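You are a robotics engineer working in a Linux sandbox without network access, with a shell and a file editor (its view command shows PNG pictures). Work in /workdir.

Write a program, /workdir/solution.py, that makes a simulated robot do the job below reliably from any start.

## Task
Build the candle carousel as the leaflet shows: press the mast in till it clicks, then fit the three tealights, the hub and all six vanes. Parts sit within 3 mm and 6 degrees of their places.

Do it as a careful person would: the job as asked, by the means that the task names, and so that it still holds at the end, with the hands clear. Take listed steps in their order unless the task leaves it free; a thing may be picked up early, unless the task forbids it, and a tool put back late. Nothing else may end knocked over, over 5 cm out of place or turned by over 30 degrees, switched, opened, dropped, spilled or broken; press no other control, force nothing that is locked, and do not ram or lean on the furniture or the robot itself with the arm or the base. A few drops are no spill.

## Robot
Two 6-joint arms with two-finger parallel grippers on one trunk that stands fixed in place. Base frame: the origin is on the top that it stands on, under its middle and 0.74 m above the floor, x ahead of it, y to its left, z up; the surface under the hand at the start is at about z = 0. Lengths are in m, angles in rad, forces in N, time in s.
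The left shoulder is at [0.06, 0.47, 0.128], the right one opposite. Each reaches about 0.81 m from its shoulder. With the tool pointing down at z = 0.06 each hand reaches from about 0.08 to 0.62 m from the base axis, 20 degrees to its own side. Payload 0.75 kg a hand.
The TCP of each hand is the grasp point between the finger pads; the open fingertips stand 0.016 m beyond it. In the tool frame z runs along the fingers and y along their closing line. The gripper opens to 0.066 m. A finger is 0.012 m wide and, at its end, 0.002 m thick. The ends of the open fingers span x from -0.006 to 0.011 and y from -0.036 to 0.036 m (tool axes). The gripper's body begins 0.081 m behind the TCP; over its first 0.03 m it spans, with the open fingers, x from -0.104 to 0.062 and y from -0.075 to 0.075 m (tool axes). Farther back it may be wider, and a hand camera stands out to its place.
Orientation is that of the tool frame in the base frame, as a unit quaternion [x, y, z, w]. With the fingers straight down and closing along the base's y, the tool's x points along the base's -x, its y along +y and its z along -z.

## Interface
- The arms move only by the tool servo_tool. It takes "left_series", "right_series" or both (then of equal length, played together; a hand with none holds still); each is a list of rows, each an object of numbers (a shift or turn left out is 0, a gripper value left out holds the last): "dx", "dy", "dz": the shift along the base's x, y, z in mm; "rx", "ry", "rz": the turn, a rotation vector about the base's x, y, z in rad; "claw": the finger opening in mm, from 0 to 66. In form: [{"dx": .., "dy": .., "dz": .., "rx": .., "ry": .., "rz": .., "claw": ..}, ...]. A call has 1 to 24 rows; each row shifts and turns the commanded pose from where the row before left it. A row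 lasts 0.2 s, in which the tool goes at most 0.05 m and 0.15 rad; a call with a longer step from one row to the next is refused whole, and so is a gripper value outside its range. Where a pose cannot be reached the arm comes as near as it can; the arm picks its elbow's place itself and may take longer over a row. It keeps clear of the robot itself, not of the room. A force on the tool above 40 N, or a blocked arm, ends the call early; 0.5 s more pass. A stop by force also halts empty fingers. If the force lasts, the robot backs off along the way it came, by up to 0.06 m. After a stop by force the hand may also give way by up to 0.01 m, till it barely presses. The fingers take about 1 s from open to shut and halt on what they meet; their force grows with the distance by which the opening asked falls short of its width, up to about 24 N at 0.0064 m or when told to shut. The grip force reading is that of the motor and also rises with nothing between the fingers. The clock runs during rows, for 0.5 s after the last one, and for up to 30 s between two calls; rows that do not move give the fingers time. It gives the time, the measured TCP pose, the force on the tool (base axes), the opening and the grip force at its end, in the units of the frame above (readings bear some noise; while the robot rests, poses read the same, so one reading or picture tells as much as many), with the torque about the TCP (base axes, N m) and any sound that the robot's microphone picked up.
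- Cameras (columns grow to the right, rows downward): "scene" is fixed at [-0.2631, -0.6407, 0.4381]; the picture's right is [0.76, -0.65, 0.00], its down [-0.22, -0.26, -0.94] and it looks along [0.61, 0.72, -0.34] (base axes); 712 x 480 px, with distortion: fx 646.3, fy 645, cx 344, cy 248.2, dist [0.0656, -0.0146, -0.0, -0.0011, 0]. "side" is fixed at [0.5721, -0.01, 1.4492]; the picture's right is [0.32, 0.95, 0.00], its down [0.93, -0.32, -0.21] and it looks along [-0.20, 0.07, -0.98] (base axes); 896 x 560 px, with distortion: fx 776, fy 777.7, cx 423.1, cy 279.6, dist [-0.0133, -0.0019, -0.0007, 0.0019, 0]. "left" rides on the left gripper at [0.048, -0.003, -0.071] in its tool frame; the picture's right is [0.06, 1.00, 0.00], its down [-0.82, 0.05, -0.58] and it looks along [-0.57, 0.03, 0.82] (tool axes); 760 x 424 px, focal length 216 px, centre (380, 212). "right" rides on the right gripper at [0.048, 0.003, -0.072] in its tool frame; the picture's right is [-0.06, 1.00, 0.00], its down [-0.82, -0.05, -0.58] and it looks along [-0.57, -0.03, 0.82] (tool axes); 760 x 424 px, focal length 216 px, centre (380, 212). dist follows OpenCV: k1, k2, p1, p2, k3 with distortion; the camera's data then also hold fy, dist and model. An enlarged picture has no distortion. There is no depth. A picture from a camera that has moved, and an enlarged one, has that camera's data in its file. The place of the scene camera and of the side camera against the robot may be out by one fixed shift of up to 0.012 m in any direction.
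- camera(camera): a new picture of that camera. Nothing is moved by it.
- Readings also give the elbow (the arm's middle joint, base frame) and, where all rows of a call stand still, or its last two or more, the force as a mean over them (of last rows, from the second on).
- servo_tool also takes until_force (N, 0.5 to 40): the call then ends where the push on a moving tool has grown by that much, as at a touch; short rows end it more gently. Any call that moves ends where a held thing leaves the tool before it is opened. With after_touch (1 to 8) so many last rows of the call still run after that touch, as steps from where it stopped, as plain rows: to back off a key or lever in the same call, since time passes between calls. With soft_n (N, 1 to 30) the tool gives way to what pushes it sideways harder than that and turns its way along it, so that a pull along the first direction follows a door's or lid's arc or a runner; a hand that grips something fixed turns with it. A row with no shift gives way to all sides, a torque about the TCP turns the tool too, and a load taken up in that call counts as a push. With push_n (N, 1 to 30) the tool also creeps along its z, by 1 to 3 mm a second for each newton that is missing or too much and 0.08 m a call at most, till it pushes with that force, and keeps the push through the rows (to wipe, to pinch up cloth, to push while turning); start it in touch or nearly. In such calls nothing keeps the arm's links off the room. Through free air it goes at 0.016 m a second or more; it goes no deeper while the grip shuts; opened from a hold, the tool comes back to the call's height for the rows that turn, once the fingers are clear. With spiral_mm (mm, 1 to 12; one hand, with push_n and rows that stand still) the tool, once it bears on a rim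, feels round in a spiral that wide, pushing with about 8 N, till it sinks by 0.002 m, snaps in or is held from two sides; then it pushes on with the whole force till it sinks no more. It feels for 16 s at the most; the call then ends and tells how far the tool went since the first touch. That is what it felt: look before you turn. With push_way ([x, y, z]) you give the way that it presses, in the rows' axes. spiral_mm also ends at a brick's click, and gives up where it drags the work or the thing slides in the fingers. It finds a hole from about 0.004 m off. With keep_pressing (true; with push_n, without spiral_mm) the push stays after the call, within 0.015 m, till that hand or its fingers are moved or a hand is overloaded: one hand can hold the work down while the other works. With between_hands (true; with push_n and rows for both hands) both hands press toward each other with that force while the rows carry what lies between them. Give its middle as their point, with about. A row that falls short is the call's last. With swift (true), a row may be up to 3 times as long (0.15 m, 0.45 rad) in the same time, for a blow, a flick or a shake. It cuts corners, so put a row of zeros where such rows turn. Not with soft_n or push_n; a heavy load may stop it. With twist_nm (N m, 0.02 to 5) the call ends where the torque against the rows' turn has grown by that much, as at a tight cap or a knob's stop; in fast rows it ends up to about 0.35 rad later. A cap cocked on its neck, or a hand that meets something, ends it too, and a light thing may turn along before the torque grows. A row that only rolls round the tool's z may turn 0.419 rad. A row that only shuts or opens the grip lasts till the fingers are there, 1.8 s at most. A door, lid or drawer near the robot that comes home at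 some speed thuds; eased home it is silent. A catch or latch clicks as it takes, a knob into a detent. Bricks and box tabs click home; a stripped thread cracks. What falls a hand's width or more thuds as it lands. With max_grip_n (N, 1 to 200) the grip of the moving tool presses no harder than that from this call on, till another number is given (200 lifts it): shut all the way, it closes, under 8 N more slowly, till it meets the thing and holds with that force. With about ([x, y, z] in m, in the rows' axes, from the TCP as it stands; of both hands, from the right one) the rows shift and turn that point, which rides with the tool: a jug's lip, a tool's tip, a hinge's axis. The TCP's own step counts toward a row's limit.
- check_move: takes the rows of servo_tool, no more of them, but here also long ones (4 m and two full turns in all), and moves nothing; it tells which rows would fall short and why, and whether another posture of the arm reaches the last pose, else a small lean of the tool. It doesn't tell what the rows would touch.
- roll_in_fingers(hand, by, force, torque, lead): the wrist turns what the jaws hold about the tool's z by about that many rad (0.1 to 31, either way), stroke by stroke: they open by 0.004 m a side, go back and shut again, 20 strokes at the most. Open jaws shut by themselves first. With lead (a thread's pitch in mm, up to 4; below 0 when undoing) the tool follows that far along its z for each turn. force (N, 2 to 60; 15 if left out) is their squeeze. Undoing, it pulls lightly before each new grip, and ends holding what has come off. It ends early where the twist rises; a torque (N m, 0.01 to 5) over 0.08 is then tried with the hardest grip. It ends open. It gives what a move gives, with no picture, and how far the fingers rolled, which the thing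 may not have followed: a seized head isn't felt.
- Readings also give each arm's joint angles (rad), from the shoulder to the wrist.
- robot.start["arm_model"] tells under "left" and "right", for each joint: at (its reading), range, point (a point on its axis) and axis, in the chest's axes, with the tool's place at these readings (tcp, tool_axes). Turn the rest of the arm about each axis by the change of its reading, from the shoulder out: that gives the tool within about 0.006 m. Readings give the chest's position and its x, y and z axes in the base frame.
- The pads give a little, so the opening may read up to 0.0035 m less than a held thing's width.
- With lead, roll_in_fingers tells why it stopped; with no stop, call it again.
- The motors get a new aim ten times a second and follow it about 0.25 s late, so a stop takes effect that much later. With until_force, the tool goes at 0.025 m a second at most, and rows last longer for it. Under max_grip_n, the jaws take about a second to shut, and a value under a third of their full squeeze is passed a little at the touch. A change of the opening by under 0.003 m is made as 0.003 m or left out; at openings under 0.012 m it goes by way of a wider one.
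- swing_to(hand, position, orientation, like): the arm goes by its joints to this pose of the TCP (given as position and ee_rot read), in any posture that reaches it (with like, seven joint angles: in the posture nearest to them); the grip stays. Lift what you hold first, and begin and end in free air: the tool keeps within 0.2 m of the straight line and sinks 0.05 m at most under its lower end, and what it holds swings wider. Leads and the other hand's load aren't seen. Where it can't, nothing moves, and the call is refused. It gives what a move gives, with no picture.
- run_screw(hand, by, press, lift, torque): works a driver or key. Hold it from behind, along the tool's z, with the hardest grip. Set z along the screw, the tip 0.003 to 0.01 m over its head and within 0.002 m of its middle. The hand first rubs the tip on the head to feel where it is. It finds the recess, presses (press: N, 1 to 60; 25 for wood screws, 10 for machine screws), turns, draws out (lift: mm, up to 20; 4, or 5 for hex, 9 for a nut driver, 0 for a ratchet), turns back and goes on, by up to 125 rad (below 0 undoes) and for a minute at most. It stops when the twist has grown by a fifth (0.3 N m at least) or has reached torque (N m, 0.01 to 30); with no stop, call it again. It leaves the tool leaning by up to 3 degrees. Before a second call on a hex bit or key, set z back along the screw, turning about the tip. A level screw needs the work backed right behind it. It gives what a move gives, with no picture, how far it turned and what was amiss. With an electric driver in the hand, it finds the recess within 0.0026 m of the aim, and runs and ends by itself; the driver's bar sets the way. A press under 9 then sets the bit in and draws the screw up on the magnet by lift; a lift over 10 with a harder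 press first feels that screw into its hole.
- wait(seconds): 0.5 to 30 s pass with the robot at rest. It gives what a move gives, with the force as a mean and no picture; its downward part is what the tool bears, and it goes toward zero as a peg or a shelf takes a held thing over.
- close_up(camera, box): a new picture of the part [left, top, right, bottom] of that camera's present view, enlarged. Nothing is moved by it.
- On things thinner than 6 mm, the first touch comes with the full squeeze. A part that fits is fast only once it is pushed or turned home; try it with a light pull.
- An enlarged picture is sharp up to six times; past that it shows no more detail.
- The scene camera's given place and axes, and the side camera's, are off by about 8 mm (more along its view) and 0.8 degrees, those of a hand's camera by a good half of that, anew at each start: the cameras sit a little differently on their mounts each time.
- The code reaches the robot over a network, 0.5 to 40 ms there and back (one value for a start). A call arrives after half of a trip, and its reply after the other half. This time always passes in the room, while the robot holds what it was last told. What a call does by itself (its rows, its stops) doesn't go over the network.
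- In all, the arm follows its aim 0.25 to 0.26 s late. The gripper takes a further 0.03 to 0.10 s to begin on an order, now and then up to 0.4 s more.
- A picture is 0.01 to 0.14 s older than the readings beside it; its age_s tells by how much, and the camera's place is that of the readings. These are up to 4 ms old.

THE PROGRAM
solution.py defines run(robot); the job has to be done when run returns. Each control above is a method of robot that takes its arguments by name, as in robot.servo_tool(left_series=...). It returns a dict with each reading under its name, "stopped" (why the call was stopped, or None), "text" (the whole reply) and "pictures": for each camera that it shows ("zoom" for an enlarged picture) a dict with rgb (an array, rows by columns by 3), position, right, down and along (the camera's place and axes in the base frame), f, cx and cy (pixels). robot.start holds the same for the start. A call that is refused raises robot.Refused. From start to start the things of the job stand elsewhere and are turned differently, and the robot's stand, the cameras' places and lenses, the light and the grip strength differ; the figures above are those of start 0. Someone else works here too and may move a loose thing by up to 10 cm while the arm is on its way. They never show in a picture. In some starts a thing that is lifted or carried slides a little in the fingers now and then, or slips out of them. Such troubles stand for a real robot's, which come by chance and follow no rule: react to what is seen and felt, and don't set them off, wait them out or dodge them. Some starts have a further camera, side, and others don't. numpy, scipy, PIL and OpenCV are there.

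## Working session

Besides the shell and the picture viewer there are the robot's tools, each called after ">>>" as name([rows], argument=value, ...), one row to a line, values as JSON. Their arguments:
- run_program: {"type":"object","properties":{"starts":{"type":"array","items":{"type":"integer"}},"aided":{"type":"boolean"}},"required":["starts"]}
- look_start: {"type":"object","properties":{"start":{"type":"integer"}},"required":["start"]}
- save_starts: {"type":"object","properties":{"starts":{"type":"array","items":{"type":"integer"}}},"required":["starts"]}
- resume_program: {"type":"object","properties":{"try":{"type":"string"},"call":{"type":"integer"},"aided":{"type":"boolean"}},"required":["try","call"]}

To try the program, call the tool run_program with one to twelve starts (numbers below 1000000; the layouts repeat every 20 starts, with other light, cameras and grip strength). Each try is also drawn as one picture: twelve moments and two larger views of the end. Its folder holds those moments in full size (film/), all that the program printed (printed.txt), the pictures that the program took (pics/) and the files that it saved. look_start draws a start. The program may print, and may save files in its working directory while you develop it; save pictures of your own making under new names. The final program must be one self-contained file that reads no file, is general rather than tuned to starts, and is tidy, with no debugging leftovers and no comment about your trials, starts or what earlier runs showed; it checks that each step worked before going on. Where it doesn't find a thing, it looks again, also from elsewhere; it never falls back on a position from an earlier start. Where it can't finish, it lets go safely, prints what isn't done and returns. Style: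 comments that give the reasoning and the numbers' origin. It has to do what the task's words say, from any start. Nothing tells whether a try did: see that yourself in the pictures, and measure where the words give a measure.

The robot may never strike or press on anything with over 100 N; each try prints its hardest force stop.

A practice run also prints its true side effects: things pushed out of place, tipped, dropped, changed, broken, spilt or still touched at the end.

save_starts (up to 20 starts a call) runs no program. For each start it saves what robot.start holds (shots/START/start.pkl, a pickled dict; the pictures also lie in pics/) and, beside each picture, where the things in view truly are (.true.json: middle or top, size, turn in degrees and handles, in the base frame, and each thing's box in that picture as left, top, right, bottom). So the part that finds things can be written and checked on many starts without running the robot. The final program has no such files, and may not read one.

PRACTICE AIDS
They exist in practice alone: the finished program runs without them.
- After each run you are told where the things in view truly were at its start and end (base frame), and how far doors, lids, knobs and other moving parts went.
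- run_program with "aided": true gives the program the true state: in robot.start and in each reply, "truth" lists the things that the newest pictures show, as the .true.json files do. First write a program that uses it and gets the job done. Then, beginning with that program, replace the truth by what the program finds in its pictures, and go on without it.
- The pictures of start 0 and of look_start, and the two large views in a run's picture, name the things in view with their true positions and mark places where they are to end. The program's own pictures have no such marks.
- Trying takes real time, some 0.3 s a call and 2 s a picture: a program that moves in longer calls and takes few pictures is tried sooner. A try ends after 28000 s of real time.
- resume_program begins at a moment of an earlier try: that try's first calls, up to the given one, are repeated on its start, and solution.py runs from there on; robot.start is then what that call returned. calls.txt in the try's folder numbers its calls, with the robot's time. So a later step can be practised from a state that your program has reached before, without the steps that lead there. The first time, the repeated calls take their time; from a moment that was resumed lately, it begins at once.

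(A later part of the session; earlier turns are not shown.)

```bash
cd /workdir && cat src/g_cell.py dev/x_survey.py dev/xlib.py dev/wd.py dev/build.py dev/dv.py dev/dv2.py
```

```text
# --------------------------------------------------------------------------
# Both arms in the scene: travelling, looking, and the opening survey
# --------------------------------------------------------------------------

# Tool poses for the right arm in the robot's frame (mirrored for the left): x, y, z (m), then its
# turn about the vertical and its leans about x and y (degrees). They cover that half of the table
# from several sides, and swing every joint far enough to tell its offset from the others'.
SURVEY = [(0.30, -0.25, 0.24, 0, 0, 0), (0.30, -0.16, 0.23, 70, 0, 0), (0.30, -0.08, 0.23, 55, 28, 0),
          (0.42, -0.20, 0.22, 10, 10, -12), (0.19, -0.13, 0.20, -10, 0, -15), (0.30, -0.17, 0.22, -75, 10, 10),
          (0.32, -0.33, 0.17, -85, -15, 0), (0.24, -0.36, 0.16, -20, 25, 15)]
PARKED = (0.28, -0.42, 0.28, 0, 0, 0)


def board_agreement(view, poses, pixels, teal):
    """For stacked camera poses: how well teal pixels fall on the bare board, and the others off it."""
    rays = np.c_[(pixels - view.middle) / view.f, np.ones(len(pixels))] @ np.swapaxes(poses[:, :3, :3], 1, 2)
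    eyes = poses[:, None, :3, 3]
    slope = rays[..., :2] / np.maximum(-rays[..., 2:], 0.05)
    on_board = -(np.abs(eyes[..., :2] + slope * (eyes[..., 2:] - BOARD_TOP)) - BOARD_HALF).max(-1)
    off_base = np.linalg.norm(eyes[..., :2] + slope * (eyes[..., 2:] - 0.02) - [-0.01, 0], axis=-1) - 0.088
    return np.clip(np.minimum(on_board, off_base) / 0.006, -1, 1) @ teal / len(pixels)


def search_camera(view, spread):
    """A rough camera pose from the board's outline alone, by a narrowing random search."""
    rng = np.random.default_rng(0)
    pixels = rng.integers(0, view.size, (2500, 2))
    pixels = pixels[view.mask(BLACK)[pixels[:, 1], pixels[:, 0]] < 100][:1200]
    teal = view.mask(TEAL)[pixels[:, 1], pixels[:, 0]] / 127.5 - 1
    steps = rng.normal(size=(600, 6)) * spread
    for _ in range(9):
        poses = np.array([moved(view.pose, step) for step in steps])
        score = board_agreement(view, poses, pixels, teal) - 0.001 * ((steps / spread) ** 2).sum(1)
        best = steps[np.argsort(-score)[:25]]
        steps = np.vstack([best[:5], rng.multivariate_normal(best.mean(0), 1.5 * np.cov(best.T), 200)])
    return moved(view.pose, best[0])


class Cell:
    def __init__(self, robot):
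        self.robot = robot
        self.arms = self.left, self.right = Arm(robot, "left"), Arm(robot, "right")
        self.left.other, self.right.other = self.right, self.left
        self.scene = Scene(self.arms)
        self.views = []

    def posture(self, arm, x, y, z, spin, lean_x, lean_y):
        s = SIDE[arm.side]
        R = rot(np.array([s * lean_x, lean_y, 0]) * DEG) @ rot(s * spin * DEG * Z) @ DOWN
        return arm.angles(arm.calibration.base @ inverse(arm.shoulder) @ frame(R, (x, s * y, z)))

    def travel(self, arm, goal, opening=None):
        """Take the arm to these angles by a clear route; the other arm makes way if it must."""
        widest = max(arm.opening, opening or 0)
        way = self.scene.route(arm, goal, widest)
        if way is None and self.scene.route(arm, goal, widest, other=False):
            self.park(arm.other, make_way=False)
            way = self.scene.route(arm, goal, widest)
        if way is None:
            raise Trouble("no clear route")
        self.drive(arm, way, opening)

    def drive(self, arm, way, opening=None):
        path = []
        for a, b in zip([arm.q] + way, way):
            # Each stretch eases out, so that the lagging arm cuts no corner and comes to rest evenly.
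            rows = np.vstack([a, arm.rows_between(a, b, 1.0)])
            path += list(rows[1:-1]) + [b + 0.3 * (rows[-2] - b), b]
        if not arm.follow(np.array(path), opening):
            raise Trouble("the arm was stopped on its way")

    def park(self, arm, make_way=True):
        goal = self.posture(arm, *PARKED)
        if np.abs(goal - arm.q).max() > 0.05:
            if make_way:
                return self.travel(arm, goal)
            way = self.scene.route(arm, goal)
            if way is None:
                raise Trouble("the arms are in each other's way")
            self.drive(arm, way)

    def look(self, arm, at=None, radius=0.0):
        """A picture from the hand's camera; given a ball (m), an enlarged one of just that."""
        pose = arm.pose @ arm.calibration.mount
        if at is None:
            picture = self.robot.camera(camera=arm.side)["pictures"][arm.side]
            arm.casts += filter(None, [colour_cast(picture["rgb"])])
        else:
            whole = self.robot.start["pictures"][arm.side]
            size = np.array(whole["rgb"].shape[1::-1])
            x, y, depth = apply(inverse(pose), at)
            depth = max(depth, 0.02)
            # Enlarged pictures gain detail up to six times.
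            half = size / 2 * np.clip(2 * whole["f"] * radius / depth / size[1], 1 / 6, 1)
            middle = np.clip(whole["f"] * np.array([x, y]) / depth + [whole["cx"], whole["cy"]], half, size - half)
            box_px = np.r_[middle - half, middle + half].round().astype(int).tolist()
            picture = self.robot.close_up(camera=arm.side, box=box_px)["pictures"]["zoom"]
        view = View(picture, pose, np.median(arm.casts or [(0, 0)], axis=0))
        view.arm, view.read_angles = arm, arm.read_angles
        view.blockers = [Thing("fingers", fingers_shape(round(a.opening / MM)), a.pose) for a in self.arms]
        view.blockers.append(Thing("gripper", GRIPPER, arm.other.pose))
        return view

    def localise(self, view, roughly):
        """Fit the camera to the board and what is fixed on it. Gives the fit."""
        fixed, things = self.scene.fixed, self.scene.things
        expected, tool = view.pose, view.blockers[self.arms.index(view.arm)]
        movers = [view, tool]
        if roughly:
            motion = search_camera(view, np.array([0.02, 0.02, 0.008, 0.06, 0.06, 0.06])) @ inverse(view.pose)
            view.pose, tool.pose = motion @ view.pose, motion @ tool.pose
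            fit_edges([(view, t) for t in fixed[::2]], movers, things, (20, 12, 8), prior(0.02, 0.1), expected)
        return fit_edges([(view, t) for t in fixed], movers, things, (8, 5, 3, 2, 2, 1), prior(0.02, 0.1), expected)

    def calibrate_with(self, view):
        calibration = view.arm.calibration
        expected = view.pose
        fit = self.localise(view, len(calibration.sightings) < 3)
        if fit.share < 0.5 and len(calibration.sightings) >= 3:
            self.repose(view)
            fit = self.localise(view, True)
        print(view.arm.side, "share %.2f" % fit.share, fit.count, np.array(apart(expected, view.pose)) / [MM, DEG])
        if fit.share >= 0.45 and fit.count > 100:
            calibration.sightings.append((view.read_angles, view.pose, fit.information))
            calibration.refit()

    def repose(self, view):
        """Put a view where the present calibration says it was."""
        tool = view.arm.calibration.tool(view.read_angles)
        view.pose = tool @ view.arm.calibration.mount
        view.blockers[self.arms.index(view.arm)].pose = tool

    def find_board(self, views):
        """Move the world's origin from the robot to the board's middle, as the first pictures show it."""
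        guesses = []
        for view in views:
            seen_from = view.pose
            view.pose = shift(-0.35) @ seen_from      # only the middle of the search: the board is within reach
            guesses.append(search_camera(view, np.array([0.08, 0.1, 0.008, 0.06, 0.06, 0.1]))[:2, 3] - seen_from[:2, 3])
        print("board", guesses)
        for arm in self.arms:
            arm.calibration.nominal_base = shift(*np.mean(guesses, axis=0)) @ arm.shoulder
            arm.calibration.adopt(arm.calibration.errors)

    def sight_fingers(self, arm, views):
        """The board can't tell how the camera is turned about the tool's axis; the fingers in its picture do."""
        fingers = Thing("fingers", fingers_shape(round(arm.opening / MM)), np.eye(4))
        for view in views:
            view.pose, view.blockers, view.kept = arm.calibration.mount, [], view.blockers
        fit = fit_edges([(view, fingers) for view in views], views, [], (4, 3, 2, 1, 0.5), prior(0.002, 0.02))
        print("fingers", fit.share, difference(arm.calibration.mount, views[0].pose) * 1e3, np.array(fit.doubt()) * 1e3)
        if fit.share > 0.4:
            arm.calibration.finger_sighting = views[0].pose, fit.information / len(views)
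            arm.calibration.refit()
        for view in views:
            view.blockers = view.kept

    def survey(self):
        """Look over the table with both hands' cameras, and calibrate the arms on the way."""
        for arm in self.arms:
            arm.anchor()
            # Until the board is found, stay above the tallest thing on it, the mast.
            arm.go(frame(arm.pose[:3, :3], np.maximum(arm.pose[:3, 3], [0, -1, 0.24])), 0.04, opening=WIDE_OPEN)
            self.drive(arm, [self.posture(arm, *SURVEY[0])])
            self.views.append(self.look(arm))
        self.find_board(self.views)
        for view in self.views:
            self.repose(view)
            self.calibrate_with(view)
        for arm in self.arms:
            for posture in SURVEY[1:]:
                goal = self.posture(arm, *posture)
                if not np.isnan(goal).any() and self.scene.arm_gap(arm, goal[None])[0] > ROUTE_MARGIN:
                    self.travel(arm, goal)
                    self.views.append(self.look(arm))
                    self.calibrate_with(self.views[-1])
            self.sight_fingers(arm, [view for view in self.views if view.arm is arm][:4])
        for view in self.views:
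            self.repose(view)
import sys,time,pickle,traceback; sys.path.insert(0,'/workdir/dev')
from wd import *
np.set_printoptions(precision=2,suppress=True,linewidth=170)
def dump_view(v):
    return dict(rgb=cv2.imencode('.png',v.rgb)[1],f=v.f,cx=v.middle[0]+.5,cy=v.middle[1]+.5,pose=v.pose,cast=v.cast,side=v.arm.side,read=v.read_angles,
      blockers=[(b.name,round(abs(b.shape.corners[:,1]).min()*2000),b.pose) for b in v.blockers])
def dump_cal(c):
    return {a.side:(a.calibration.nominal_base,a.calibration.nominal_mount,a.calibration.errors) for a in c.arms}
def run(robot):
    watchdog(900);t0=time.time();c0=time.process_time();c=Cell(robot)
    try:
        c.survey()
        for a in c.arms:print(a.calibration.errors*1e3,a.calibration.disagreement)
        print('real',time.time()-t0,'cpu',time.process_time()-c0,'clock',c.left.reply['clock'])
    finally: pickle.dump(dict(views=[dump_view(v) for v in c.views],cal=dump_cal(c)),open('survey.pkl','wb'))
import sys,time,pickle,traceback; sys.path.insert(0,'/workdir/dev')
from wd import *
np.set_printoptions(precision=2,suppress=True,linewidth=170)
def dump_view(v):
    return dict(rgb=cv2.imencode('.png',v.rgb)[1],f=v.f,cx=v.middle[0]+.5,cy=v.middle[1]+.5,pose=v.pose,cast=v.cast,side=v.arm.side,read=v.read_angles,
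      blockers=[(b.name,round(abs(b.shape.corners[:,1]).min()*2000),b.pose) for b in v.blockers])
def dump_cal(c):
    return {a.side:(a.calibration.nominal_base,a.calibration.nominal_mount,a.calibration.errors) for a in c.arms}
import threading, os, sys, time, signal, faulthandler
class Timeout(BaseException): pass
def watchdog(sec):
    def h(*a): raise Timeout()
    try:
        signal.signal(signal.SIGALRM,h);signal.alarm(int(sec))
    except Exception as e: print('no alarm',e)
    def kill():
        time.sleep(sec+60);sys.stdout.flush();os._exit(3)
    threading.Thread(target=kill,daemon=True).start()
"""python3 dev/build.py [driver.py]  -> solution.py = src modules (+ dev driver)"""
import sys,glob,os
os.chdir('/workdir')
parts=[open(f).read().rstrip('\n') for f in sorted(glob.glob('src/*.py'))]
if len(sys.argv)>1:parts.append(open(sys.argv[1]).read().rstrip('\n'))
open('solution.py','w').write('\n\n\n'.join(parts)+'\n')
import py_compile;py_compile.compile('solution.py',doraise=True,cfile='/tmp/x.pyc');print('built',len(open('solution.py').readlines()),'lines')
"""dev helpers: load src modules in one namespace, draw overlays"""
import sys,glob,pickle,time
sys.path.insert(0,'/workdir/dev')
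from ld import *
from sheet import sheet
def load(ns,names):
    for n in names:
        f=glob.glob(f'/workdir/src/{n}_*.py')[0];exec(compile(open(f).read(),f,'exec'),ns)
np.set_printoptions(precision=3,suppress=True,linewidth=180)
def campose(p):
    M=np.eye(4);M[:3,:3]=np.c_[p['right'],p['down'],p['along']];u,_,vt=np.linalg.svd(M[:3,:3]);M[:3,:3]=u@vt;M[:3,3]=p['position'];return M
def overlay(ns,view,things,scene=None,k=1,col=(255,255,0)):
    im=cv2.resize(view.rgb,None,fx=k,fy=k,interpolation=cv2.INTER_CUBIC) if k!=1 else view.rgb.copy()
    for t in things:
        P,px,n,d,i,o=ns['visible_edges'](view,t,[s for s in (scene or things) if s is not t],3000)
        for (u,v),oo in zip(px,o):
            cv2.circle(im,(int(((u+.5)*k-.5)*16),int(((v+.5)*k-.5)*16)),9,col if oo else (0,255,0),-1,cv2.LINE_AA,4)
    return im
def rectify(view,M,x0,x1,y0,y1,res):
    """plane z=0 of frame M, mm; picture right=+x, up=+y"""
    xs=np.arange(x0,x1,res);ys=np.arange(y1,y0,-res);G=np.stack(np.meshgrid(xs,ys),-1)*1e-3
    P=G@M[:3,:2].T+M[:3,3];px,d=view.project(P);px=px.astype(np.float32);px[d<0]=-9
    return cv2.remap(view.rgb,px[...,0],px[...,1],cv2.INTER_CUBIC)
def grid(im,x0,y1,res,step,lab=2):
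    im=im.copy();H,W=im.shape[:2];o=im.copy()
    for x in np.arange(np.ceil(x0/step)*step,x0+W*res,step):
        u=int(round((x-x0)/res));cv2.line(o,(u,0),(u,H),(0,0,255),1)
        if round(x/step)%lab==0:cv2.putText(im,f'{x:g}',(u+1,10),0,.36,(255,255,0),1);cv2.putText(o,f'{x:g}',(u+1,10),0,.36,(255,255,0),1)
    for y in np.arange(np.floor(y1/step)*step,y1-H*res,-step):
        v=int(round((y1-y)/res));cv2.line(o,(0,v),(W,v),(0,0,255),1)
        if round(y/step)%lab==0:cv2.putText(im,f'{y:g}',(1,v-1),0,.36,(255,255,0),1);cv2.putText(o,f'{y:g}',(1,v-1),0,.36,(255,255,0),1)
    return cv2.addWeighted(im,.7,o,.3,0)
"""load all src modules (or up to a letter) into the caller's namespace"""
import sys,glob,pickle,time,json
sys.path.insert(0,'/workdir/dev')
from dv import *
for f in sorted(glob.glob('/workdir/src/*.py')):exec(compile(open(f).read(),f,'exec'),globals())
G=globals()
def save(ims,cols=2,w=760,labels=None,name='a'): sheet(ims,f'/workdir/v/{name}.png',cols,w,labels)
```

```bash
cd /workdir && python3 dev/build.py dev/x_survey.py
```

```text
built 1339 lines
```

>>> run_program(starts=[0,1,2,3,4,5,6,7,8,9])

```text
start 0: the program ran to its end; ended at 44 s after 36 calls; force stops 0; side effects: none; picture: runs/010_start0/film.png
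truly, at the start (base frame, m): red heart tealight middle [0.29, 0.49, 0.017], turned 129.0 degrees; red heart tealight middle [0.232, 0.226, 0.021], turned 48.0 degrees; red heart tealight middle [0.199, 0.149, 0.017], turned -110.0 degrees; fan hub middle [0.359, 0.306, 0.026], turned -102.0 degrees; petal vane middle [0.206, -0.236, 0.01], turned 68.0 degrees; petal vane middle [0.348, -0.06, 0.029], turned 125.0 degrees; petal vane middle [0.451, -0.108, 0.019], turned -10.0 degrees; petal vane middle [0.21, -0.087, 0.015], turned 51.0 degrees; petal vane middle [0.341, -0.219, 0.02], turned 69.0 degrees; petal vane middle [0.521, -0.233, 0.015], turned 122.0 degrees; brass mast middle [0.443, 0.23, 0.088], turned -90.0 degrees; carousel base middle [0.363, 0.08, 0.019], turned -90.0 degrees; teal work board middle [0.373, 0.08, 0.014], turned -90.0 degrees; candle carousel leaflet middle [0.64, 0.08, 0.133], turned -90.0 degrees
truly, at the end (base frame, m): red heart tealight middle [0.29, 0.49, 0.017], turned 129.0 degrees; red heart tealight middle [0.232, 0.226, 0.021], turned 48.0 degrees; red heart tealight middle [0.199, 0.149, 0.017], turned -110.0 degrees; fan hub middle [0.359, 0.306, 0.026], turned -102.0 degrees; petal vane middle [0.206, -0.236, 0.01], turned 68.0 degrees; petal vane middle [0.348, -0.06, 0.029], turned 125.0 degrees; petal vane middle [0.451, -0.108, 0.019], turned -10.0 degrees; petal vane middle [0.21, -0.087, 0.015], turned 51.0 degrees; petal vane middle [0.341, -0.219, 0.02], turned 69.0 degrees; petal vane middle [0.521, -0.233, 0.015], turned 122.0 degrees; brass mast middle [0.443, 0.23, 0.088], turned -90.0 degrees; carousel base middle [0.363, 0.08, 0.019], turned -90.0 degrees; teal work board middle [0.373, 0.08,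 0.014], turned -90.0 degrees
board [array([-0.36, -0.07]), array([-0.38, -0.07])]
left share 0.81 821 [16.74  5.65]
right share 0.81 875 [8.2  1.43]
left share 0.84 1003 [3.78 0.75]
left share 0.85 879 [2.69 0.86]
left share 0.83 835 [0.35 0.21]
left share 0.83 1007 [1.29 0.08]
left share 0.97 475 [0.76 0.18]
left share 0.94 116 [1.86 0.32]
left share 0.83 915 [1.14 0.23]
fingers 0.9891304347826086 [ -0.09  -0.95   0.2   -3.6   -0.28 -13.51] [0.34 3.46]
right share 0.84 1034 [3.51 0.25]
right share 0.89 969 [3.15 0.18]
right share 0.86 863 [1.48 0.15]
right share 0.80 930 [0.79 0.16]
right share 0.72 582 [0.96 0.2 ]
right share 1.00 80 [0.97 0.12]
right share 0.85 955 [2.39 0.29]
fingers 0.9927536231884058 [-0.15  0.74 -0.09  3.68  0.34 11.13] [0.41 3.8 ]
[ -0.88   5.09  -1.49  69.26  -9.79  36.8   -0.94 -11.23  -1.26   8.35  -8.71 -22.08  -3.24  -3.03   3.74   6.21  -4.58  -1.71] [0.22 0.54 0.2  0.49 0.3  0.46 0.67 0.69 0.06]
[  0.23  -9.72   3.13 -24.34  -0.57  -7.32   0.25  -6.01  -2.04  -4.26   1.18   5.69   1.69   2.08  -6.6    0.27   1.36   5.77] [1.03 0.12 0.44 0.34 0.66 0.29 2.45 0.07]
real 72.29945707321167 cpu 3.4369822479999996 clock 44.4

start 1: the program ran to its end; ended at 44 s after 36 calls; force stops 0; side effects: none; picture: runs/010_start1/film.png
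truly, at the start (base frame, m): red heart tealight middle [0.302, 0.048, 0.021], turned 91.0 degrees; red heart tealight middle [0.238, 0.001, 0.021], turned -115.0 degrees; red heart tealight middle [0.242, -0.088, 0.021], turned 30.0 degrees; fan hub middle [0.345, 0.26, 0.026], turned 160.0 degrees; petal vane middle [0.193, -0.364, 0.01], turned 52.0 degrees; petal vane middle [0.358, -0.245, 0.029], turned -90.0 degrees; petal vane middle [0.396, -0.207, 0.02], turned -81.0 degrees; petal vane middle [0.171, -0.18, 0.011], turned -47.0 degrees; petal vane middle [0.385, -0.407, 0.016], turned -47.0 degrees; petal vane middle [0.521, -0.351, 0.022], turned -132.0 degrees; brass mast middle [0.443, 0.08, 0.088], turned -90.0 degrees; carousel base middle [0.363, -0.07, 0.019], turned -90.0 degrees; teal work board middle [0.373, -0.07, 0.014], turned -90.0 degrees; candle carousel leaflet middle [0.65, -0.054, 0.133], turned -91.0 degrees
truly, at the end (base frame, m): red heart tealight middle [0.302, 0.048, 0.021], turned 91.0 degrees; red heart tealight middle [0.238, 0.001, 0.021], turned -115.0 degrees; red heart tealight middle [0.242, -0.088, 0.021], turned 30.0 degrees; fan hub middle [0.345, 0.26, 0.026], turned 160.0 degrees; petal vane middle [0.193, -0.364, 0.01], turned 52.0 degrees; petal vane middle [0.358, -0.245, 0.029], turned -90.0 degrees; petal vane middle [0.396, -0.207, 0.02], turned -81.0 degrees; petal vane middle [0.171, -0.18, 0.011], turned -47.0 degrees; petal vane middle [0.385, -0.407, 0.016], turned -47.0 degrees; petal vane middle [0.521, -0.351, 0.022], turned -132.0 degrees; brass mast middle [0.443, 0.08, 0.088], turned -90.0 degrees; carousel base middle [0.363, -0.07, 0.019], turned -90.0 degrees; teal work board middle [0.373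, -0.07, 0.014], turned -90.0 degrees
board [array([-0.39,  0.07]), array([-0.38,  0.08])]
left share 0.85 782 [12.57  1.87]
right share 0.83 909 [13.14  2.26]
left share 0.83 1033 [3.39 0.51]
left share 0.79 974 [3.79 0.35]
left share 0.81 874 [0.96 0.02]
left share 0.85 907 [1.59 0.3 ]
left share 0.89 234 [3.61 0.52]
left share 1.00 82 [1.66 0.2 ]
left share 0.83 959 [0.5  0.19]
fingers 0.9764492753623188 [-0.15  0.28 -0.7  -2.62 -0.26 -1.88] [0.41 3.77]
right share 0.87 969 [7.54 0.41]
right share 0.95 594 [2.71 0.53]
right share 0.90 713 [1.18 0.28]
right share 0.86 972 [1.4  0.43]
right share 0.93 897 [0.48 0.17]
right share 0.78 435 [1.25 0.55]
right share 0.93 945 [0.9  0.21]
fingers 0.9927536231884058 [-0.84  1.14  0.92  5.05  3.2  13.35] [0.34 3.48]
[ -0.07  -5.32   0.15   1.14 -20.92  18.91   8.77  -1.5    0.05   0.22   5.58  -1.71   0.84   1.54  -7.99  -1.44  -6.56  -0.2 ] [1.07 0.85 0.53 0.25 0.14 3.92 0.28 0.18]
[ -0.27  -0.46   4.69  25.57 -23.93   9.09   8.4   -3.92  -1.25   1.22  -5.72  -6.74  -3.32   4.86   2.87  -0.11  -5.09   3.97] [0.29 0.38 1.   0.97 1.37 0.37 3.31 0.5  0.63]
real 69.68997120857239 cpu 3.343610805 clock 44.4

start 2: the program ran to its end; ended at 44 s after 36 calls; force stops 0; side effects: none; picture: runs/010_start2/film.png
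truly, at the start (base frame, m): red heart tealight middle [0.093, 0.033, 0.012], turned -94.0 degrees; red heart tealight middle [0.033, 0.107, 0.012], turned -35.0 degrees; red heart tealight middle [0.204, 0.353, 0.021], turned -122.0 degrees; fan hub middle [0.347, 0.36, 0.026], turned 68.0 degrees; petal vane middle [0.236, -0.35, 0.018], turned -19.0 degrees; petal vane middle [0.434, 0.105, 0.019], turned 53.0 degrees; petal vane middle [0.436, -0.138, 0.019], turned -117.0 degrees; petal vane middle [0.285, -0.249, 0.023], turned 24.0 degrees; petal vane middle [0.393, -0.25, 0.022], turned 177.0 degrees; petal vane middle [0.388, -0.359, 0.023], turned 146.0 degrees; brass mast middle [0.393, 0.18, 0.088], turned -90.0 degrees; carousel base middle [0.313, 0.03, 0.019], turned -90.0 degrees; teal work board middle [0.323, 0.03, 0.014], turned -90.0 degrees; candle carousel leaflet middle [0.59, 0.03, 0.133], turned -90.0 degrees
truly, at the end (base frame, m): red heart tealight middle [0.093, 0.033, 0.012], turned -94.0 degrees; red heart tealight middle [0.033, 0.107, 0.012], turned -35.0 degrees; red heart tealight middle [0.204, 0.353, 0.021], turned -122.0 degrees; fan hub middle [0.347, 0.36, 0.026], turned 68.0 degrees; petal vane middle [0.236, -0.35, 0.018], turned -19.0 degrees; petal vane middle [0.434, 0.105, 0.019], turned 53.0 degrees; petal vane middle [0.436, -0.138, 0.019], turned -117.0 degrees; petal vane middle [0.285, -0.249, 0.023], turned 24.0 degrees; petal vane middle [0.393, -0.25, 0.022], turned 177.0 degrees; petal vane middle [0.388, -0.359, 0.023], turned 146.0 degrees; brass mast middle [0.393, 0.18, 0.088], turned -90.0 degrees; carousel base middle [0.313, 0.03, 0.019], turned -90.0 degrees; teal work board middle [0.323,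 0.03, 0.014], turned -90.0 degrees
board [array([-0.34, -0.02]), array([-0.31, -0.05])]
left share 0.81 874 [8.74 0.49]
right share 0.80 860 [2.25 2.91]
left share 0.77 966 [10.56  0.52]
left share 0.80 929 [3.28 0.88]
left share 0.81 566 [1.63 0.33]
left share 0.81 904 [1.79 0.29]
left share 0.81 373 [1.28 0.18]
left share 0.96 108 [0.89 0.16]
left share 0.79 972 [1.73 0.18]
fingers 0.980072463768116 [-0.22 -0.72  0.55 -5.61  1.15 -8.03] [0.33 3.33]
right share 0.79 972 [7.41 0.41]
right share 0.93 790 [1.85 0.74]
right share 0.80 579 [1.95 0.38]
right share 0.77 935 [0.47 0.24]
right share 0.77 665 [0.8  0.16]
right share 0.83 99 [0.76 0.19]
right share 0.87 964 [2.15 0.22]
fingers 0.967391304347826 [-0.22  0.66  0.29  4.64  0.02  2.49] [0.43 4.22]
[ 0.16 -1.38  3.13 -7.12 -6.   -2.56  0.14  7.82  0.22  1.3  -3.46  3.92 -5.68 -2.72  0.49 -2.41 -4.59 -0.74] [0.99 1.46 0.66 0.5  1.19 1.18 0.67 1.25 0.18]
[  0.26  -9.41  -0.2  -27.11  14.86 -37.19   3.35   9.71  -1.32  -3.51   4.29   6.57   4.3   -4.14   1.78  -4.14  -8.17   2.51] [0.9  0.54 0.38 0.89 0.14 0.8  0.66 0.11]
real 73.36690831184387 cpu 3.335477761 clock 44.0

start 3: the program ran to its end; ended at 43 s after 36 calls; force stops 0; side effects: none; picture: runs/010_start3/film.png
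truly, at the start (base frame, m): red heart tealight middle [0.15, 0.007, 0.012], turned 154.0 degrees; red heart tealight middle [0.232, 0.376, 0.021], turned 94.0 degrees; red heart tealight middle [0.231, 0.086, 0.021], turned 177.0 degrees; fan hub middle [0.391, 0.353, 0.026], turned 135.0 degrees; petal vane middle [0.186, 0.153, 0.01], turned 77.0 degrees; petal vane middle [0.347, -0.116, 0.019], turned 81.0 degrees; petal vane middle [0.504, -0.011, 0.019], turned -104.0 degrees; petal vane middle [0.235, -0.368, 0.014], turned -161.0 degrees; petal vane middle [0.344, -0.326, 0.019], turned -108.0 degrees; petal vane middle [0.467, -0.297, 0.018], turned -151.0 degrees; brass mast middle [0.443, 0.18, 0.088], turned -90.0 degrees; carousel base middle [0.363, 0.03, 0.019], turned -90.0 degrees; teal work board middle [0.373, 0.03, 0.014], turned -90.0 degrees; candle carousel leaflet middle [0.642, 0.046, 0.133], turned -89.0 degrees
truly, at the end (base frame, m): red heart tealight middle [0.15, 0.007, 0.012], turned 154.0 degrees; red heart tealight middle [0.232, 0.376, 0.021], turned 94.0 degrees; red heart tealight middle [0.231, 0.086, 0.021], turned 177.0 degrees; fan hub middle [0.391, 0.353, 0.026], turned 135.0 degrees; petal vane middle [0.186, 0.153, 0.01], turned 77.0 degrees; petal vane middle [0.347, -0.116, 0.019], turned 81.0 degrees; petal vane middle [0.504, -0.011, 0.019], turned -104.0 degrees; petal vane middle [0.235, -0.368, 0.014], turned -161.0 degrees; petal vane middle [0.344, -0.326, 0.019], turned -108.0 degrees; petal vane middle [0.467, -0.297, 0.018], turned -151.0 degrees; brass mast middle [0.443, 0.18, 0.088], turned -90.0 degrees; carousel base middle [0.363, 0.03, 0.019], turned -90.0 degrees; teal work board middle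 [0.373, 0.03, 0.014], turned -90.0 degrees
board [array([-0.39, -0.01]), array([-0.37, -0.04])]
left share 0.87 896 [5.63 3.28]
right share 0.88 839 [3.47 3.51]
left share 0.86 977 [11.28  0.35]
left share 0.84 982 [2.04 0.77]
left share 0.91 859 [1.07 0.16]
left share 0.86 1019 [0.93 0.3 ]
left share 0.86 483 [0.87 0.22]
left share 0.92 124 [0.89 0.19]
left share 0.83 1039 [1.21 0.14]
fingers 0.9836956521739131 [ 0.22 -0.3  -0.22 -2.56 -0.76 -4.75] [0.48 4.44]
right share 0.87 1018 [2.11 0.48]
right share 0.89 840 [0.88 0.25]
right share 0.90 843 [0.96 0.16]
right share 0.87 945 [0.92 0.47]
right share 0.89 707 [0.64 0.31]
right share 0.85 100 [1.61 0.25]
right share 0.88 1003 [0.66 0.15]
fingers 0.9927536231884058 [-0.34  0.41  0.89  5.36  1.07  0.93] [0.39 3.82]
[ 0.01 -1.84  7.14 -5.21 13.14 57.28  7.76 -2.42 -0.4  -1.24 -3.87  0.15  7.79  2.55 -1.19  5.89 -0.22 -1.09] [0.29 0.64 0.34 0.89 0.23 0.73 0.29 0.4  0.09]
[  0.43  -2.55  -4.46 -30.89 -26.61 -24.73  -3.73  -2.11  -2.56  -1.15  -0.58  10.73   1.66  -0.64   0.22   3.65  -3.1   -5.21] [1.19 0.24 0.67 0.1  0.36 1.2  0.22 0.23]
real 69.94292545318604 cpu 3.3996005240000002 clock 43.3

start 4: the program ran to its end; ended at 44 s after 36 calls; force stops 0; side effects: none; picture: runs/010_start4/film.png
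truly, at the start (base frame, m): red heart tealight middle [0.234, -0.03, 0.021], turned -115.0 degrees; red heart tealight middle [0.165, 0.166, 0.012], turned -52.0 degrees; red heart tealight middle [0.266, 0.356, 0.021], turned 12.0 degrees; fan hub middle [0.436, 0.206, 0.026], turned 144.0 degrees; petal vane middle [0.279, -0.211, 0.02], turned 86.0 degrees; petal vane middle [0.358, -0.195, 0.029], turned -90.0 degrees; petal vane middle [0.445, -0.177, 0.022], turned 143.0 degrees; petal vane middle [0.281, -0.352, 0.019], turned -17.0 degrees; petal vane middle [0.358, -0.32, 0.029], turned -90.0 degrees; petal vane middle [0.502, -0.337, 0.019], turned -58.0 degrees; brass mast middle [0.443, 0.13, 0.088], turned -90.0 degrees; carousel base middle [0.363, -0.02, 0.019], turned -90.0 degrees; teal work board middle [0.373, -0.02, 0.014], turned -90.0 degrees; candle carousel leaflet middle [0.643, -0.037, 0.133], turned -90.0 degrees
truly, at the end (base frame, m): red heart tealight middle [0.234, -0.03, 0.021], turned -115.0 degrees; red heart tealight middle [0.165, 0.166, 0.012], turned -52.0 degrees; red heart tealight middle [0.266, 0.356, 0.021], turned 12.0 degrees; fan hub middle [0.436, 0.206, 0.026], turned 144.0 degrees; petal vane middle [0.279, -0.211, 0.02], turned 86.0 degrees; petal vane middle [0.358, -0.195, 0.029], turned -90.0 degrees; petal vane middle [0.445, -0.177, 0.022], turned 143.0 degrees; petal vane middle [0.281, -0.352, 0.019], turned -17.0 degrees; petal vane middle [0.358, -0.32, 0.029], turned -90.0 degrees; petal vane middle [0.502, -0.337, 0.019], turned -58.0 degrees; brass mast middle [0.443, 0.13, 0.088], turned -90.0 degrees; carousel base middle [0.363, -0.02, 0.019], turned -90.0 degrees; teal work board middle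 [0.373, -0.02, 0.014], turned -90.0 degrees
board [array([-0.37,  0.02]), array([-0.39,  0.02])]
left share 0.78 600 [15.81  4.17]
right share 0.76 925 [15.26  4.56]
left share 0.81 975 [4.71 0.27]
left share 0.77 951 [3.14 0.51]
left share 0.76 838 [1.02 0.22]
left share 0.78 920 [0.91 0.3 ]
left share 0.86 357 [1.59 0.22]
left share 0.90 101 [0.51 0.14]
left share 0.78 959 [2.43 0.27]
fingers 0.9927536231884058 [-0.19 -0.2   0.44 -4.14  0.14 -4.84] [0.34 3.55]
right share 0.76 981 [6.24 0.62]
right share 0.84 766 [5.82 0.87]
right share 0.79 765 [2.01 0.43]
right share 0.74 985 [0.99 0.2 ]
right share 0.81 837 [1.22 0.29]
right share 0.74 412 [1.22 0.36]
right share 0.82 1017 [2.49 0.29]
fingers 0.9945652173913043 [-0.45  0.59  0.77  4.23  1.67  0.45] [0.45 4.01]
[ -0.39 -18.41   3.32  32.81  47.42 -44.13  15.74  -3.67  -1.26   2.84  12.04  -9.72  -2.88  -0.6    5.64  -6.41  -0.12  -8.22] [0.76 0.64 0.24 0.25 0.56 1.33 0.16 0.66 0.2 ]
[  0.66  -4.03  -2.29 -50.66  38.95 -39.57  12.13  -0.35  -1.83  -2.39   0.86  16.39   5.03  -3.85 -10.14  -4.66   6.91   0.08] [1.17 0.37 0.35 1.63 0.57 2.18 2.81 0.81 0.26]
real 70.73255586624146 cpu 3.336935715 clock 43.7

start 5: the program ran to its end; ended at 45 s after 36 calls; force stops 0; side effects: none; picture: runs/010_start5/film.png
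truly, at the start (base frame, m): red heart tealight middle [0.197, 0.273, 0.021], turned 55.0 degrees; red heart tealight middle [0.142, 0.183, 0.015], turned -53.0 degrees; red heart tealight middle [0.255, 0.344, 0.021], turned 113.0 degrees; fan hub middle [0.435, 0.229, 0.026], turned 116.0 degrees; petal vane middle [0.125, -0.002, 0.013], turned 146.0 degrees; petal vane middle [0.309, -0.191, 0.021], turned 143.0 degrees; petal vane middle [0.431, -0.174, 0.019], turned -134.0 degrees; petal vane middle [0.104, -0.239, 0.011], turned 64.0 degrees; petal vane middle [0.294, -0.416, 0.014], turned -160.0 degrees; petal vane middle [0.403, -0.328, 0.016], turned 17.0 degrees; brass mast middle [0.393, 0.13, 0.088], turned -90.0 degrees; carousel base middle [0.313, -0.02, 0.019], turned -90.0 degrees; teal work board middle [0.323, -0.02, 0.014], turned -90.0 degrees; candle carousel leaflet middle [0.595, -0.033, 0.133], turned -89.0 degrees
truly, at the end (base frame, m): red heart tealight middle [0.197, 0.273, 0.021], turned 55.0 degrees; red heart tealight middle [0.142, 0.183, 0.015], turned -53.0 degrees; red heart tealight middle [0.255, 0.344, 0.021], turned 113.0 degrees; fan hub middle [0.435, 0.229, 0.026], turned 116.0 degrees; petal vane middle [0.125, -0.002, 0.013], turned 146.0 degrees; petal vane middle [0.309, -0.191, 0.021], turned 143.0 degrees; petal vane middle [0.431, -0.174, 0.019], turned -134.0 degrees; petal vane middle [0.104, -0.239, 0.011], turned 64.0 degrees; petal vane middle [0.294, -0.416, 0.014], turned -160.0 degrees; petal vane middle [0.403, -0.328, 0.016], turned 17.0 degrees; brass mast middle [0.393, 0.13, 0.088], turned -90.0 degrees; carousel base middle [0.313, -0.02, 0.019], turned -90.0 degrees; teal work board middle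 [0.323, -0.02, 0.014], turned -90.0 degrees
board [array([-0.33,  0.03]), array([-0.35,  0.01])]
left share 0.83 780 [17.32  1.87]
right share 0.83 871 [18.36  3.37]
left share 0.78 964 [5.95 0.11]
left share 0.82 995 [3.47 0.19]
left share 0.86 618 [1.25 0.28]
left share 0.88 927 [1.34 0.16]
left share 0.80 353 [0.54 0.21]
left share 1.00 102 [0.95 0.11]
left share 0.82 998 [1.93 0.4 ]
fingers 0.9855072463768116 [ -0.44  -0.91  -0.07  -4.4   -0.08 -16.19] [0.41 3.82]
right share 0.85 967 [5.57 0.45]
right share 0.94 647 [2.44 0.79]
right share 0.89 428 [0.62 0.12]
right share 0.88 961 [1.38 0.14]
right share 0.87 740 [0.96 0.13]
right share 0.89 256 [0.16 0.3 ]
right share 0.90 989 [1.03 0.16]
fingers 0.9963768115942029 [-0.29  1.37 -0.18  5.51  0.27 16.13] [0.38 3.71]
[  0.26  -1.58   7.83 -16.68  17.71  30.74  21.35  -1.61   0.36   1.29  -6.5    6.41   3.38  -2.33  -6.8   -2.07   1.84  -7.49] [0.75 0.53 0.25 0.99 0.16 0.78 0.46 1.69 0.21]
[ -0.59   1.74  -3.51  46.32  21.89 -42.32  19.61  -3.07  -0.79   2.01  -1.7  -14.82  -1.02   5.42   0.35  -1.04  -1.93  -2.38] [0.38 0.38 0.12 0.53 0.88 0.92 0.68 0.48 0.15]
real 67.92780900001526 cpu 3.358573066 clock 45.1

start 6: the program ran to its end; ended at 44 s after 36 calls; force stops 0; side effects: none; picture: runs/010_start6/film.png
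truly, at the start (base frame, m): red heart tealight middle [0.312, 0.403, 0.021], turned -161.0 degrees; red heart tealight middle [0.113, 0.245, 0.012], turned 101.0 degrees; red heart tealight middle [0.227, 0.192, 0.021], turned -19.0 degrees; fan hub middle [0.375, 0.311, 0.026], turned -174.0 degrees; petal vane middle [0.203, 0.047, 0.008], turned -88.0 degrees; petal vane middle [0.358, -0.096, 0.029], turned -90.0 degrees; petal vane middle [0.543, -0.061, 0.017], turned -85.0 degrees; petal vane middle [0.225, -0.233, 0.018], turned -10.0 degrees; petal vane middle [0.409, -0.221, 0.023], turned -147.0 degrees; petal vane middle [0.544, -0.198, 0.01], turned -105.0 degrees; brass mast middle [0.443, 0.23, 0.088], turned -90.0 degrees; carousel base middle [0.363, 0.08, 0.019], turned -90.0 degrees; teal work board middle [0.373, 0.08, 0.014], turned -90.0 degrees; candle carousel leaflet middle [0.645, 0.097, 0.133], turned -90.0 degrees
truly, at the end (base frame, m): red heart tealight middle [0.312, 0.403, 0.021], turned -161.0 degrees; red heart tealight middle [0.113, 0.245, 0.012], turned 101.0 degrees; red heart tealight middle [0.227, 0.192, 0.021], turned -19.0 degrees; fan hub middle [0.375, 0.311, 0.026], turned -174.0 degrees; petal vane middle [0.203, 0.047, 0.008], turned -88.0 degrees; petal vane middle [0.358, -0.096, 0.029], turned -90.0 degrees; petal vane middle [0.543, -0.061, 0.017], turned -85.0 degrees; petal vane middle [0.225, -0.233, 0.018], turned -10.0 degrees; petal vane middle [0.409, -0.221, 0.023], turned -147.0 degrees; petal vane middle [0.544, -0.198, 0.01], turned -105.0 degrees; brass mast middle [0.443, 0.23, 0.088], turned -90.0 degrees; carousel base middle [0.363, 0.08, 0.019], turned -90.0 degrees; teal work board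 middle [0.373, 0.08, 0.014], turned -90.0 degrees
board [array([-0.38, -0.07]), array([-0.37, -0.08])]
left share 0.87 952 [3.57 2.93]
right share 0.83 825 [12.73  4.26]
left share 0.86 985 [6.17 0.18]
left share 0.91 921 [1.53 0.19]
left share 0.88 838 [0.53 0.05]
left share 0.90 1029 [1.48 0.24]
left share 0.98 514 [0.88 0.11]
left share 0.99 116 [0.66 0.17]
left share 0.85 998 [0.97 0.09]
fingers 0.9836956521739131 [-0.04 -0.95  0.48 -4.85  0.65 -7.92] [0.44 4.23]
right share 0.89 995 [6.39 0.54]
right share 0.88 957 [0.7  0.08]
right share 0.89 796 [1.22 0.21]
right share 0.89 897 [0.87 0.12]
right share 0.73 583 [0.37 0.13]
right share 1.00 80 [0.63 0.18]
right share 0.84 952 [2.62 0.31]
fingers 0.9927536231884058 [-0.14  0.53 -0.31  3.37 -0.51  3.49] [0.37 3.61]
[ 0.16  0.52 -9.01 -9.14 -1.47 53.96  3.03 -6.16 -1.05 -1.07  2.47  4.11  3.21  0.93  1.76 -2.5   2.02  0.48] [0.12 0.44 0.49 0.15 0.15 0.34 0.19 0.63 0.1 ]
[  0.44  -9.19   7.49 -40.85  38.15  42.47  14.57  -2.35  -1.92  -5.48  -1.11  11.    -1.22   2.87  -1.15   5.59   8.44   2.72] [0.81 0.21 0.47 0.34 0.38 0.14 2.57 0.06]
real 69.91307973861694 cpu 3.381297505 clock 43.9

start 7: the program ran to its end; ended at 44 s after 36 calls; force stops 0; side effects: none; picture: runs/010_start7/film.png
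truly, at the start (base frame, m): red heart tealight middle [0.144, -0.078, 0.012], turned -174.0 degrees; red heart tealight middle [0.199, 0.052, 0.017], turned 73.0 degrees; red heart tealight middle [0.274, 0.324, 0.021], turned 37.0 degrees; fan hub middle [0.424, 0.323, 0.026], turned 48.0 degrees; petal vane middle [0.278, -0.197, 0.017], turned -23.0 degrees; petal vane middle [0.358, -0.195, 0.029], turned -90.0 degrees; petal vane middle [0.437, -0.148, 0.03], turned 25.0 degrees; petal vane middle [0.206, -0.297, 0.012], turned 1.0 degrees; petal vane middle [0.543, -0.357, 0.01], turned -117.0 degrees; petal vane middle [0.387, -0.326, 0.019], turned 161.0 degrees; brass mast middle [0.443, 0.13, 0.088], turned -90.0 degrees; carousel base middle [0.363, -0.02, 0.019], turned -90.0 degrees; teal work board middle [0.373, -0.02, 0.014], turned -90.0 degrees; candle carousel leaflet middle [0.649, -0.04, 0.133], turned -89.0 degrees
truly, at the end (base frame, m): red heart tealight middle [0.144, -0.078, 0.012], turned -174.0 degrees; red heart tealight middle [0.199, 0.052, 0.017], turned 73.0 degrees; red heart tealight middle [0.274, 0.324, 0.021], turned 37.0 degrees; fan hub middle [0.424, 0.323, 0.026], turned 48.0 degrees; petal vane middle [0.278, -0.197, 0.017], turned -23.0 degrees; petal vane middle [0.358, -0.195, 0.029], turned -90.0 degrees; petal vane middle [0.437, -0.148, 0.03], turned 25.0 degrees; petal vane middle [0.206, -0.297, 0.012], turned 1.0 degrees; petal vane middle [0.543, -0.357, 0.01], turned -117.0 degrees; petal vane middle [0.387, -0.326, 0.019], turned 161.0 degrees; brass mast middle [0.443, 0.13, 0.088], turned -90.0 degrees; carousel base middle [0.363, -0.02, 0.019], turned -90.0 degrees; teal work board middle [0.373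, -0.02, 0.014], turned -90.0 degrees
board [array([-0.37,  0.02]), array([-0.37,  0.01])]
left share 0.84 719 [6.04 4.52]
right share 0.80 835 [6.17 2.74]
left share 0.84 1020 [2.78 0.32]
left share 0.84 953 [1.26 0.13]
left share 0.84 868 [0.87 0.18]
left share 0.89 922 [0.81 0.16]
left share 0.86 377 [1.38 0.23]
left share 1.00 104 [1.33 0.06]
left share 0.85 993 [1.33 0.19]
fingers 0.9836956521739131 [-0.02  0.13  0.7  -2.79  0.31  0.36] [0.37 3.65]
right share 0.83 986 [5.07 0.49]
right share 0.88 719 [1.15 0.07]
right share 0.87 736 [1.24 0.21]
right share 0.86 947 [0.51 0.26]
right share 0.83 806 [0.88 0.16]
right share 0.86 300 [1.   0.43]
right share 0.88 989 [1.4  0.33]
fingers 0.9891304347826086 [-0.09  0.44  0.32  2.7  -0.25  4.94] [0.35 3.58]
[ -0.64   1.07   5.19  56.49 -28.43 -13.55  -8.15   4.18  -1.28   3.43  -9.22 -16.08  -0.5   -0.42  -2.31  -8.25  -4.33   1.23] [1.4  0.67 0.38 0.35 0.17 1.05 0.42 1.   0.15]
[  0.35   4.44  11.85 -33.45   6.4  -19.83   0.25   9.38   0.44  -3.04 -10.72   8.63  -2.92  -3.16   1.97  -3.67  -1.     7.51] [0.12 0.37 0.05 0.59 0.44 0.69 1.84 0.57 0.05]
real 69.97351336479187 cpu 3.410801684 clock 43.7

start 8: the program ran to its end; ended at 44 s after 36 calls; force stops 0; side effects: none; picture: runs/010_start8/film.png
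truly, at the start (base frame, m): red heart tealight middle [0.312, 0.23, 0.021], turned 159.0 degrees; red heart tealight middle [0.207, 0.019, 0.019], turned 103.0 degrees; red heart tealight middle [0.22, 0.192, 0.021], turned -121.0 degrees; fan hub middle [0.37, 0.357, 0.026], turned 119.0 degrees; petal vane middle [0.191, -0.265, 0.007], turned -111.0 degrees; petal vane middle [0.358, -0.196, 0.029], turned -90.0 degrees; petal vane middle [0.434, -0.174, 0.03], turned 168.0 degrees; petal vane middle [0.191, -0.123, 0.014], turned 148.0 degrees; petal vane middle [0.506, -0.296, 0.018], turned 90.0 degrees; petal vane middle [0.417, -0.376, 0.018], turned -141.0 degrees; brass mast middle [0.443, 0.13, 0.088], turned -90.0 degrees; carousel base middle [0.363, -0.02, 0.019], turned -90.0 degrees; teal work board middle [0.373, -0.02, 0.014], turned -90.0 degrees; candle carousel leaflet middle [0.64, -0.02, 0.133], turned -90.0 degrees
truly, at the end (base frame, m): red heart tealight middle [0.312, 0.23, 0.021], turned 159.0 degrees; red heart tealight middle [0.207, 0.019, 0.019], turned 103.0 degrees; red heart tealight middle [0.22, 0.192, 0.021], turned -121.0 degrees; fan hub middle [0.37, 0.357, 0.026], turned 119.0 degrees; petal vane middle [0.191, -0.265, 0.007], turned -111.0 degrees; petal vane middle [0.358, -0.196, 0.029], turned -90.0 degrees; petal vane middle [0.434, -0.174, 0.03], turned 168.0 degrees; petal vane middle [0.191, -0.123, 0.014], turned 148.0 degrees; petal vane middle [0.506, -0.296, 0.018], turned 90.0 degrees; petal vane middle [0.417, -0.376, 0.018], turned -141.0 degrees; brass mast middle [0.443, 0.13, 0.088], turned -90.0 degrees; carousel base middle [0.363, -0.02, 0.019], turned -90.0 degrees; teal work board middle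 [0.373, -0.02, 0.014], turned -90.0 degrees
board [array([-0.37,  0.02]), array([-0.38,  0.03])]
left share 0.82 719 [9.01 2.96]
right share 0.83 877 [6.26 1.45]
left share 0.79 1008 [2.41 0.2 ]
left share 0.75 955 [1.99 0.2 ]
left share 0.79 857 [0.43 0.39]
left share 0.84 934 [1.72 0.09]
left share 0.80 367 [2.16 0.13]
left share 0.88 102 [1.14 0.11]
left share 0.78 979 [1.85 0.26]
fingers 0.9818840579710145 [-0.09  0.41  1.54 -3.04 -0.22  6.17] [0.37 3.79]
right share 0.83 982 [7.25 0.59]
right share 0.85 722 [2.02 0.54]
right share 0.87 733 [1.07 0.28]
right share 0.86 944 [2.43 0.24]
right share 0.81 792 [0.48 0.23]
right share 0.90 279 [0.77 0.29]
right share 0.89 1004 [1.97 0.49]
fingers 0.9981884057971014 [-0.17  0.73  0.31  5.4   0.01  4.78] [0.36 3.59]
[-0.38  0.2   3.66 35.62  1.29 -7.01  2.   -4.12 -0.9   3.94 -6.74 -9.48 -0.84 -0.06  5.05 -3.99 -6.35  9.09] [1.69 0.66 0.64 1.7  1.26 0.37 0.46 1.12 0.28]
[ 0.12 -2.85  0.38 -6.31 33.85 12.65  7.64 -2.53 -0.42 -1.02  1.15  3.09 -1.91  4.6   0.68 -6.62 -7.59 -5.71] [0.31 0.82 0.93 1.59 1.25 1.06 1.01 0.97 0.14]
real 70.62887787818909 cpu 3.376991545 clock 44.0

start 9: the program crashed; ended at 36 s after 29 calls; force stops 0; side effects: none; picture: runs/010_start9/film.png
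truly, at the start (base frame, m): red heart tealight middle [0.314, 0.326, 0.021], turned -172.0 degrees; red heart tealight middle [0.243, 0.198, 0.021], turned 84.0 degrees; red heart tealight middle [0.263, 0.47, 0.021], turned 111.0 degrees; fan hub middle [0.39, 0.39, 0.026], turned -36.0 degrees; petal vane middle [0.263, -0.155, 0.019], turned -178.0 degrees; petal vane middle [0.358, -0.096, 0.029], turned -90.0 degrees; petal vane middle [0.499, -0.082, 0.019], turned -110.0 degrees; petal vane middle [0.219, -0.287, 0.016], turned -40.0 degrees; petal vane middle [0.365, -0.266, 0.019], turned -67.0 degrees; petal vane middle [0.466, -0.253, 0.019], turned 103.0 degrees; brass mast middle [0.443, 0.23, 0.088], turned -90.0 degrees; carousel base middle [0.363, 0.08, 0.019], turned -90.0 degrees; teal work board middle [0.373, 0.08, 0.014], turned -90.0 degrees; candle carousel leaflet middle [0.645, 0.054, 0.133], turned -90.0 degrees
truly, at the end (base frame, m): red heart tealight middle [0.314, 0.326, 0.021], turned -172.0 degrees; red heart tealight middle [0.243, 0.198, 0.021], turned 84.0 degrees; red heart tealight middle [0.263, 0.47, 0.021], turned 111.0 degrees; fan hub middle [0.39, 0.39, 0.026], turned -36.0 degrees; petal vane middle [0.263, -0.155, 0.019], turned -178.0 degrees; petal vane middle [0.358, -0.096, 0.029], turned -90.0 degrees; petal vane middle [0.499, -0.082, 0.019], turned -110.0 degrees; petal vane middle [0.219, -0.287, 0.016], turned -40.0 degrees; petal vane middle [0.365, -0.266, 0.019], turned -67.0 degrees; petal vane middle [0.466, -0.253, 0.019], turned 103.0 degrees; brass mast middle [0.443, 0.23, 0.088], turned -90.0 degrees; carousel base middle [0.363, 0.08, 0.019], turned -90.0 degrees; teal work board middle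 [0.373, 0.08, 0.014], turned -90.0 degrees
board [array([-0.38, -0.08]), array([-0.38, -0.07])]
left share 0.86 982 [10.34  2.97]
right share 0.83 899 [7.72 2.52]
left share 0.85 963 [1.51 0.27]
left share 0.89 922 [1.27 0.47]
left share 0.86 832 [0.76 0.17]
left share 0.91 998 [1.71 0.39]
left share 0.98 496 [0.94 0.13]
left share 0.93 110 [1.86 0.37]
left share 0.87 964 [1.14 0.06]
fingers 1.0 [-0.13 -1.    0.71 -4.7   0.18 -8.37] [0.39 3.71]
right share 0.88 1000 [1.55 0.75]
right share 0.89 964 [1.58 0.16]
right share 0.85 792 [1.9  0.29]
cut short  angles: [1.335, -0.021, 0.0, 1.714, -0.29, 1.417, 1.517]
right_elbow: [0.072, -0.418, 0.429]
right hand out of reach, approached as far as the arm can: row 8 (row 8: the arm would meet the robot's body; short by 0.003 m and 0.0 rad)
right joints allow a turn about the tool's z of: [1.396, -4.538]
chest position: [0.0, -0.0002, 0.128]
chest axes: [[1.0, 0.0, 0.0], [0.0, 1.0, 0.0], [0.0, 0.0, 1.0]]
Traceback (most recent call last):
  File "solution.py", line 1336, in run
    c.survey()
    ~~~~~~~~^^
  File "solution.py", line 1317, in survey
    self.travel(arm, goal)
    ~~~~~~~~~~~^^^^^^^^^^^
  File "solution.py", line 1204, in travel
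    self.drive(arm, way, opening)
    ~~~~~~~~~~^^^^^^^^^^^^^^^^^^^
  File "solution.py", line 1213, in drive
    raise Trouble("the arm was stopped on its way")
<run_path>.Trouble: the arm was stopped on its way
```

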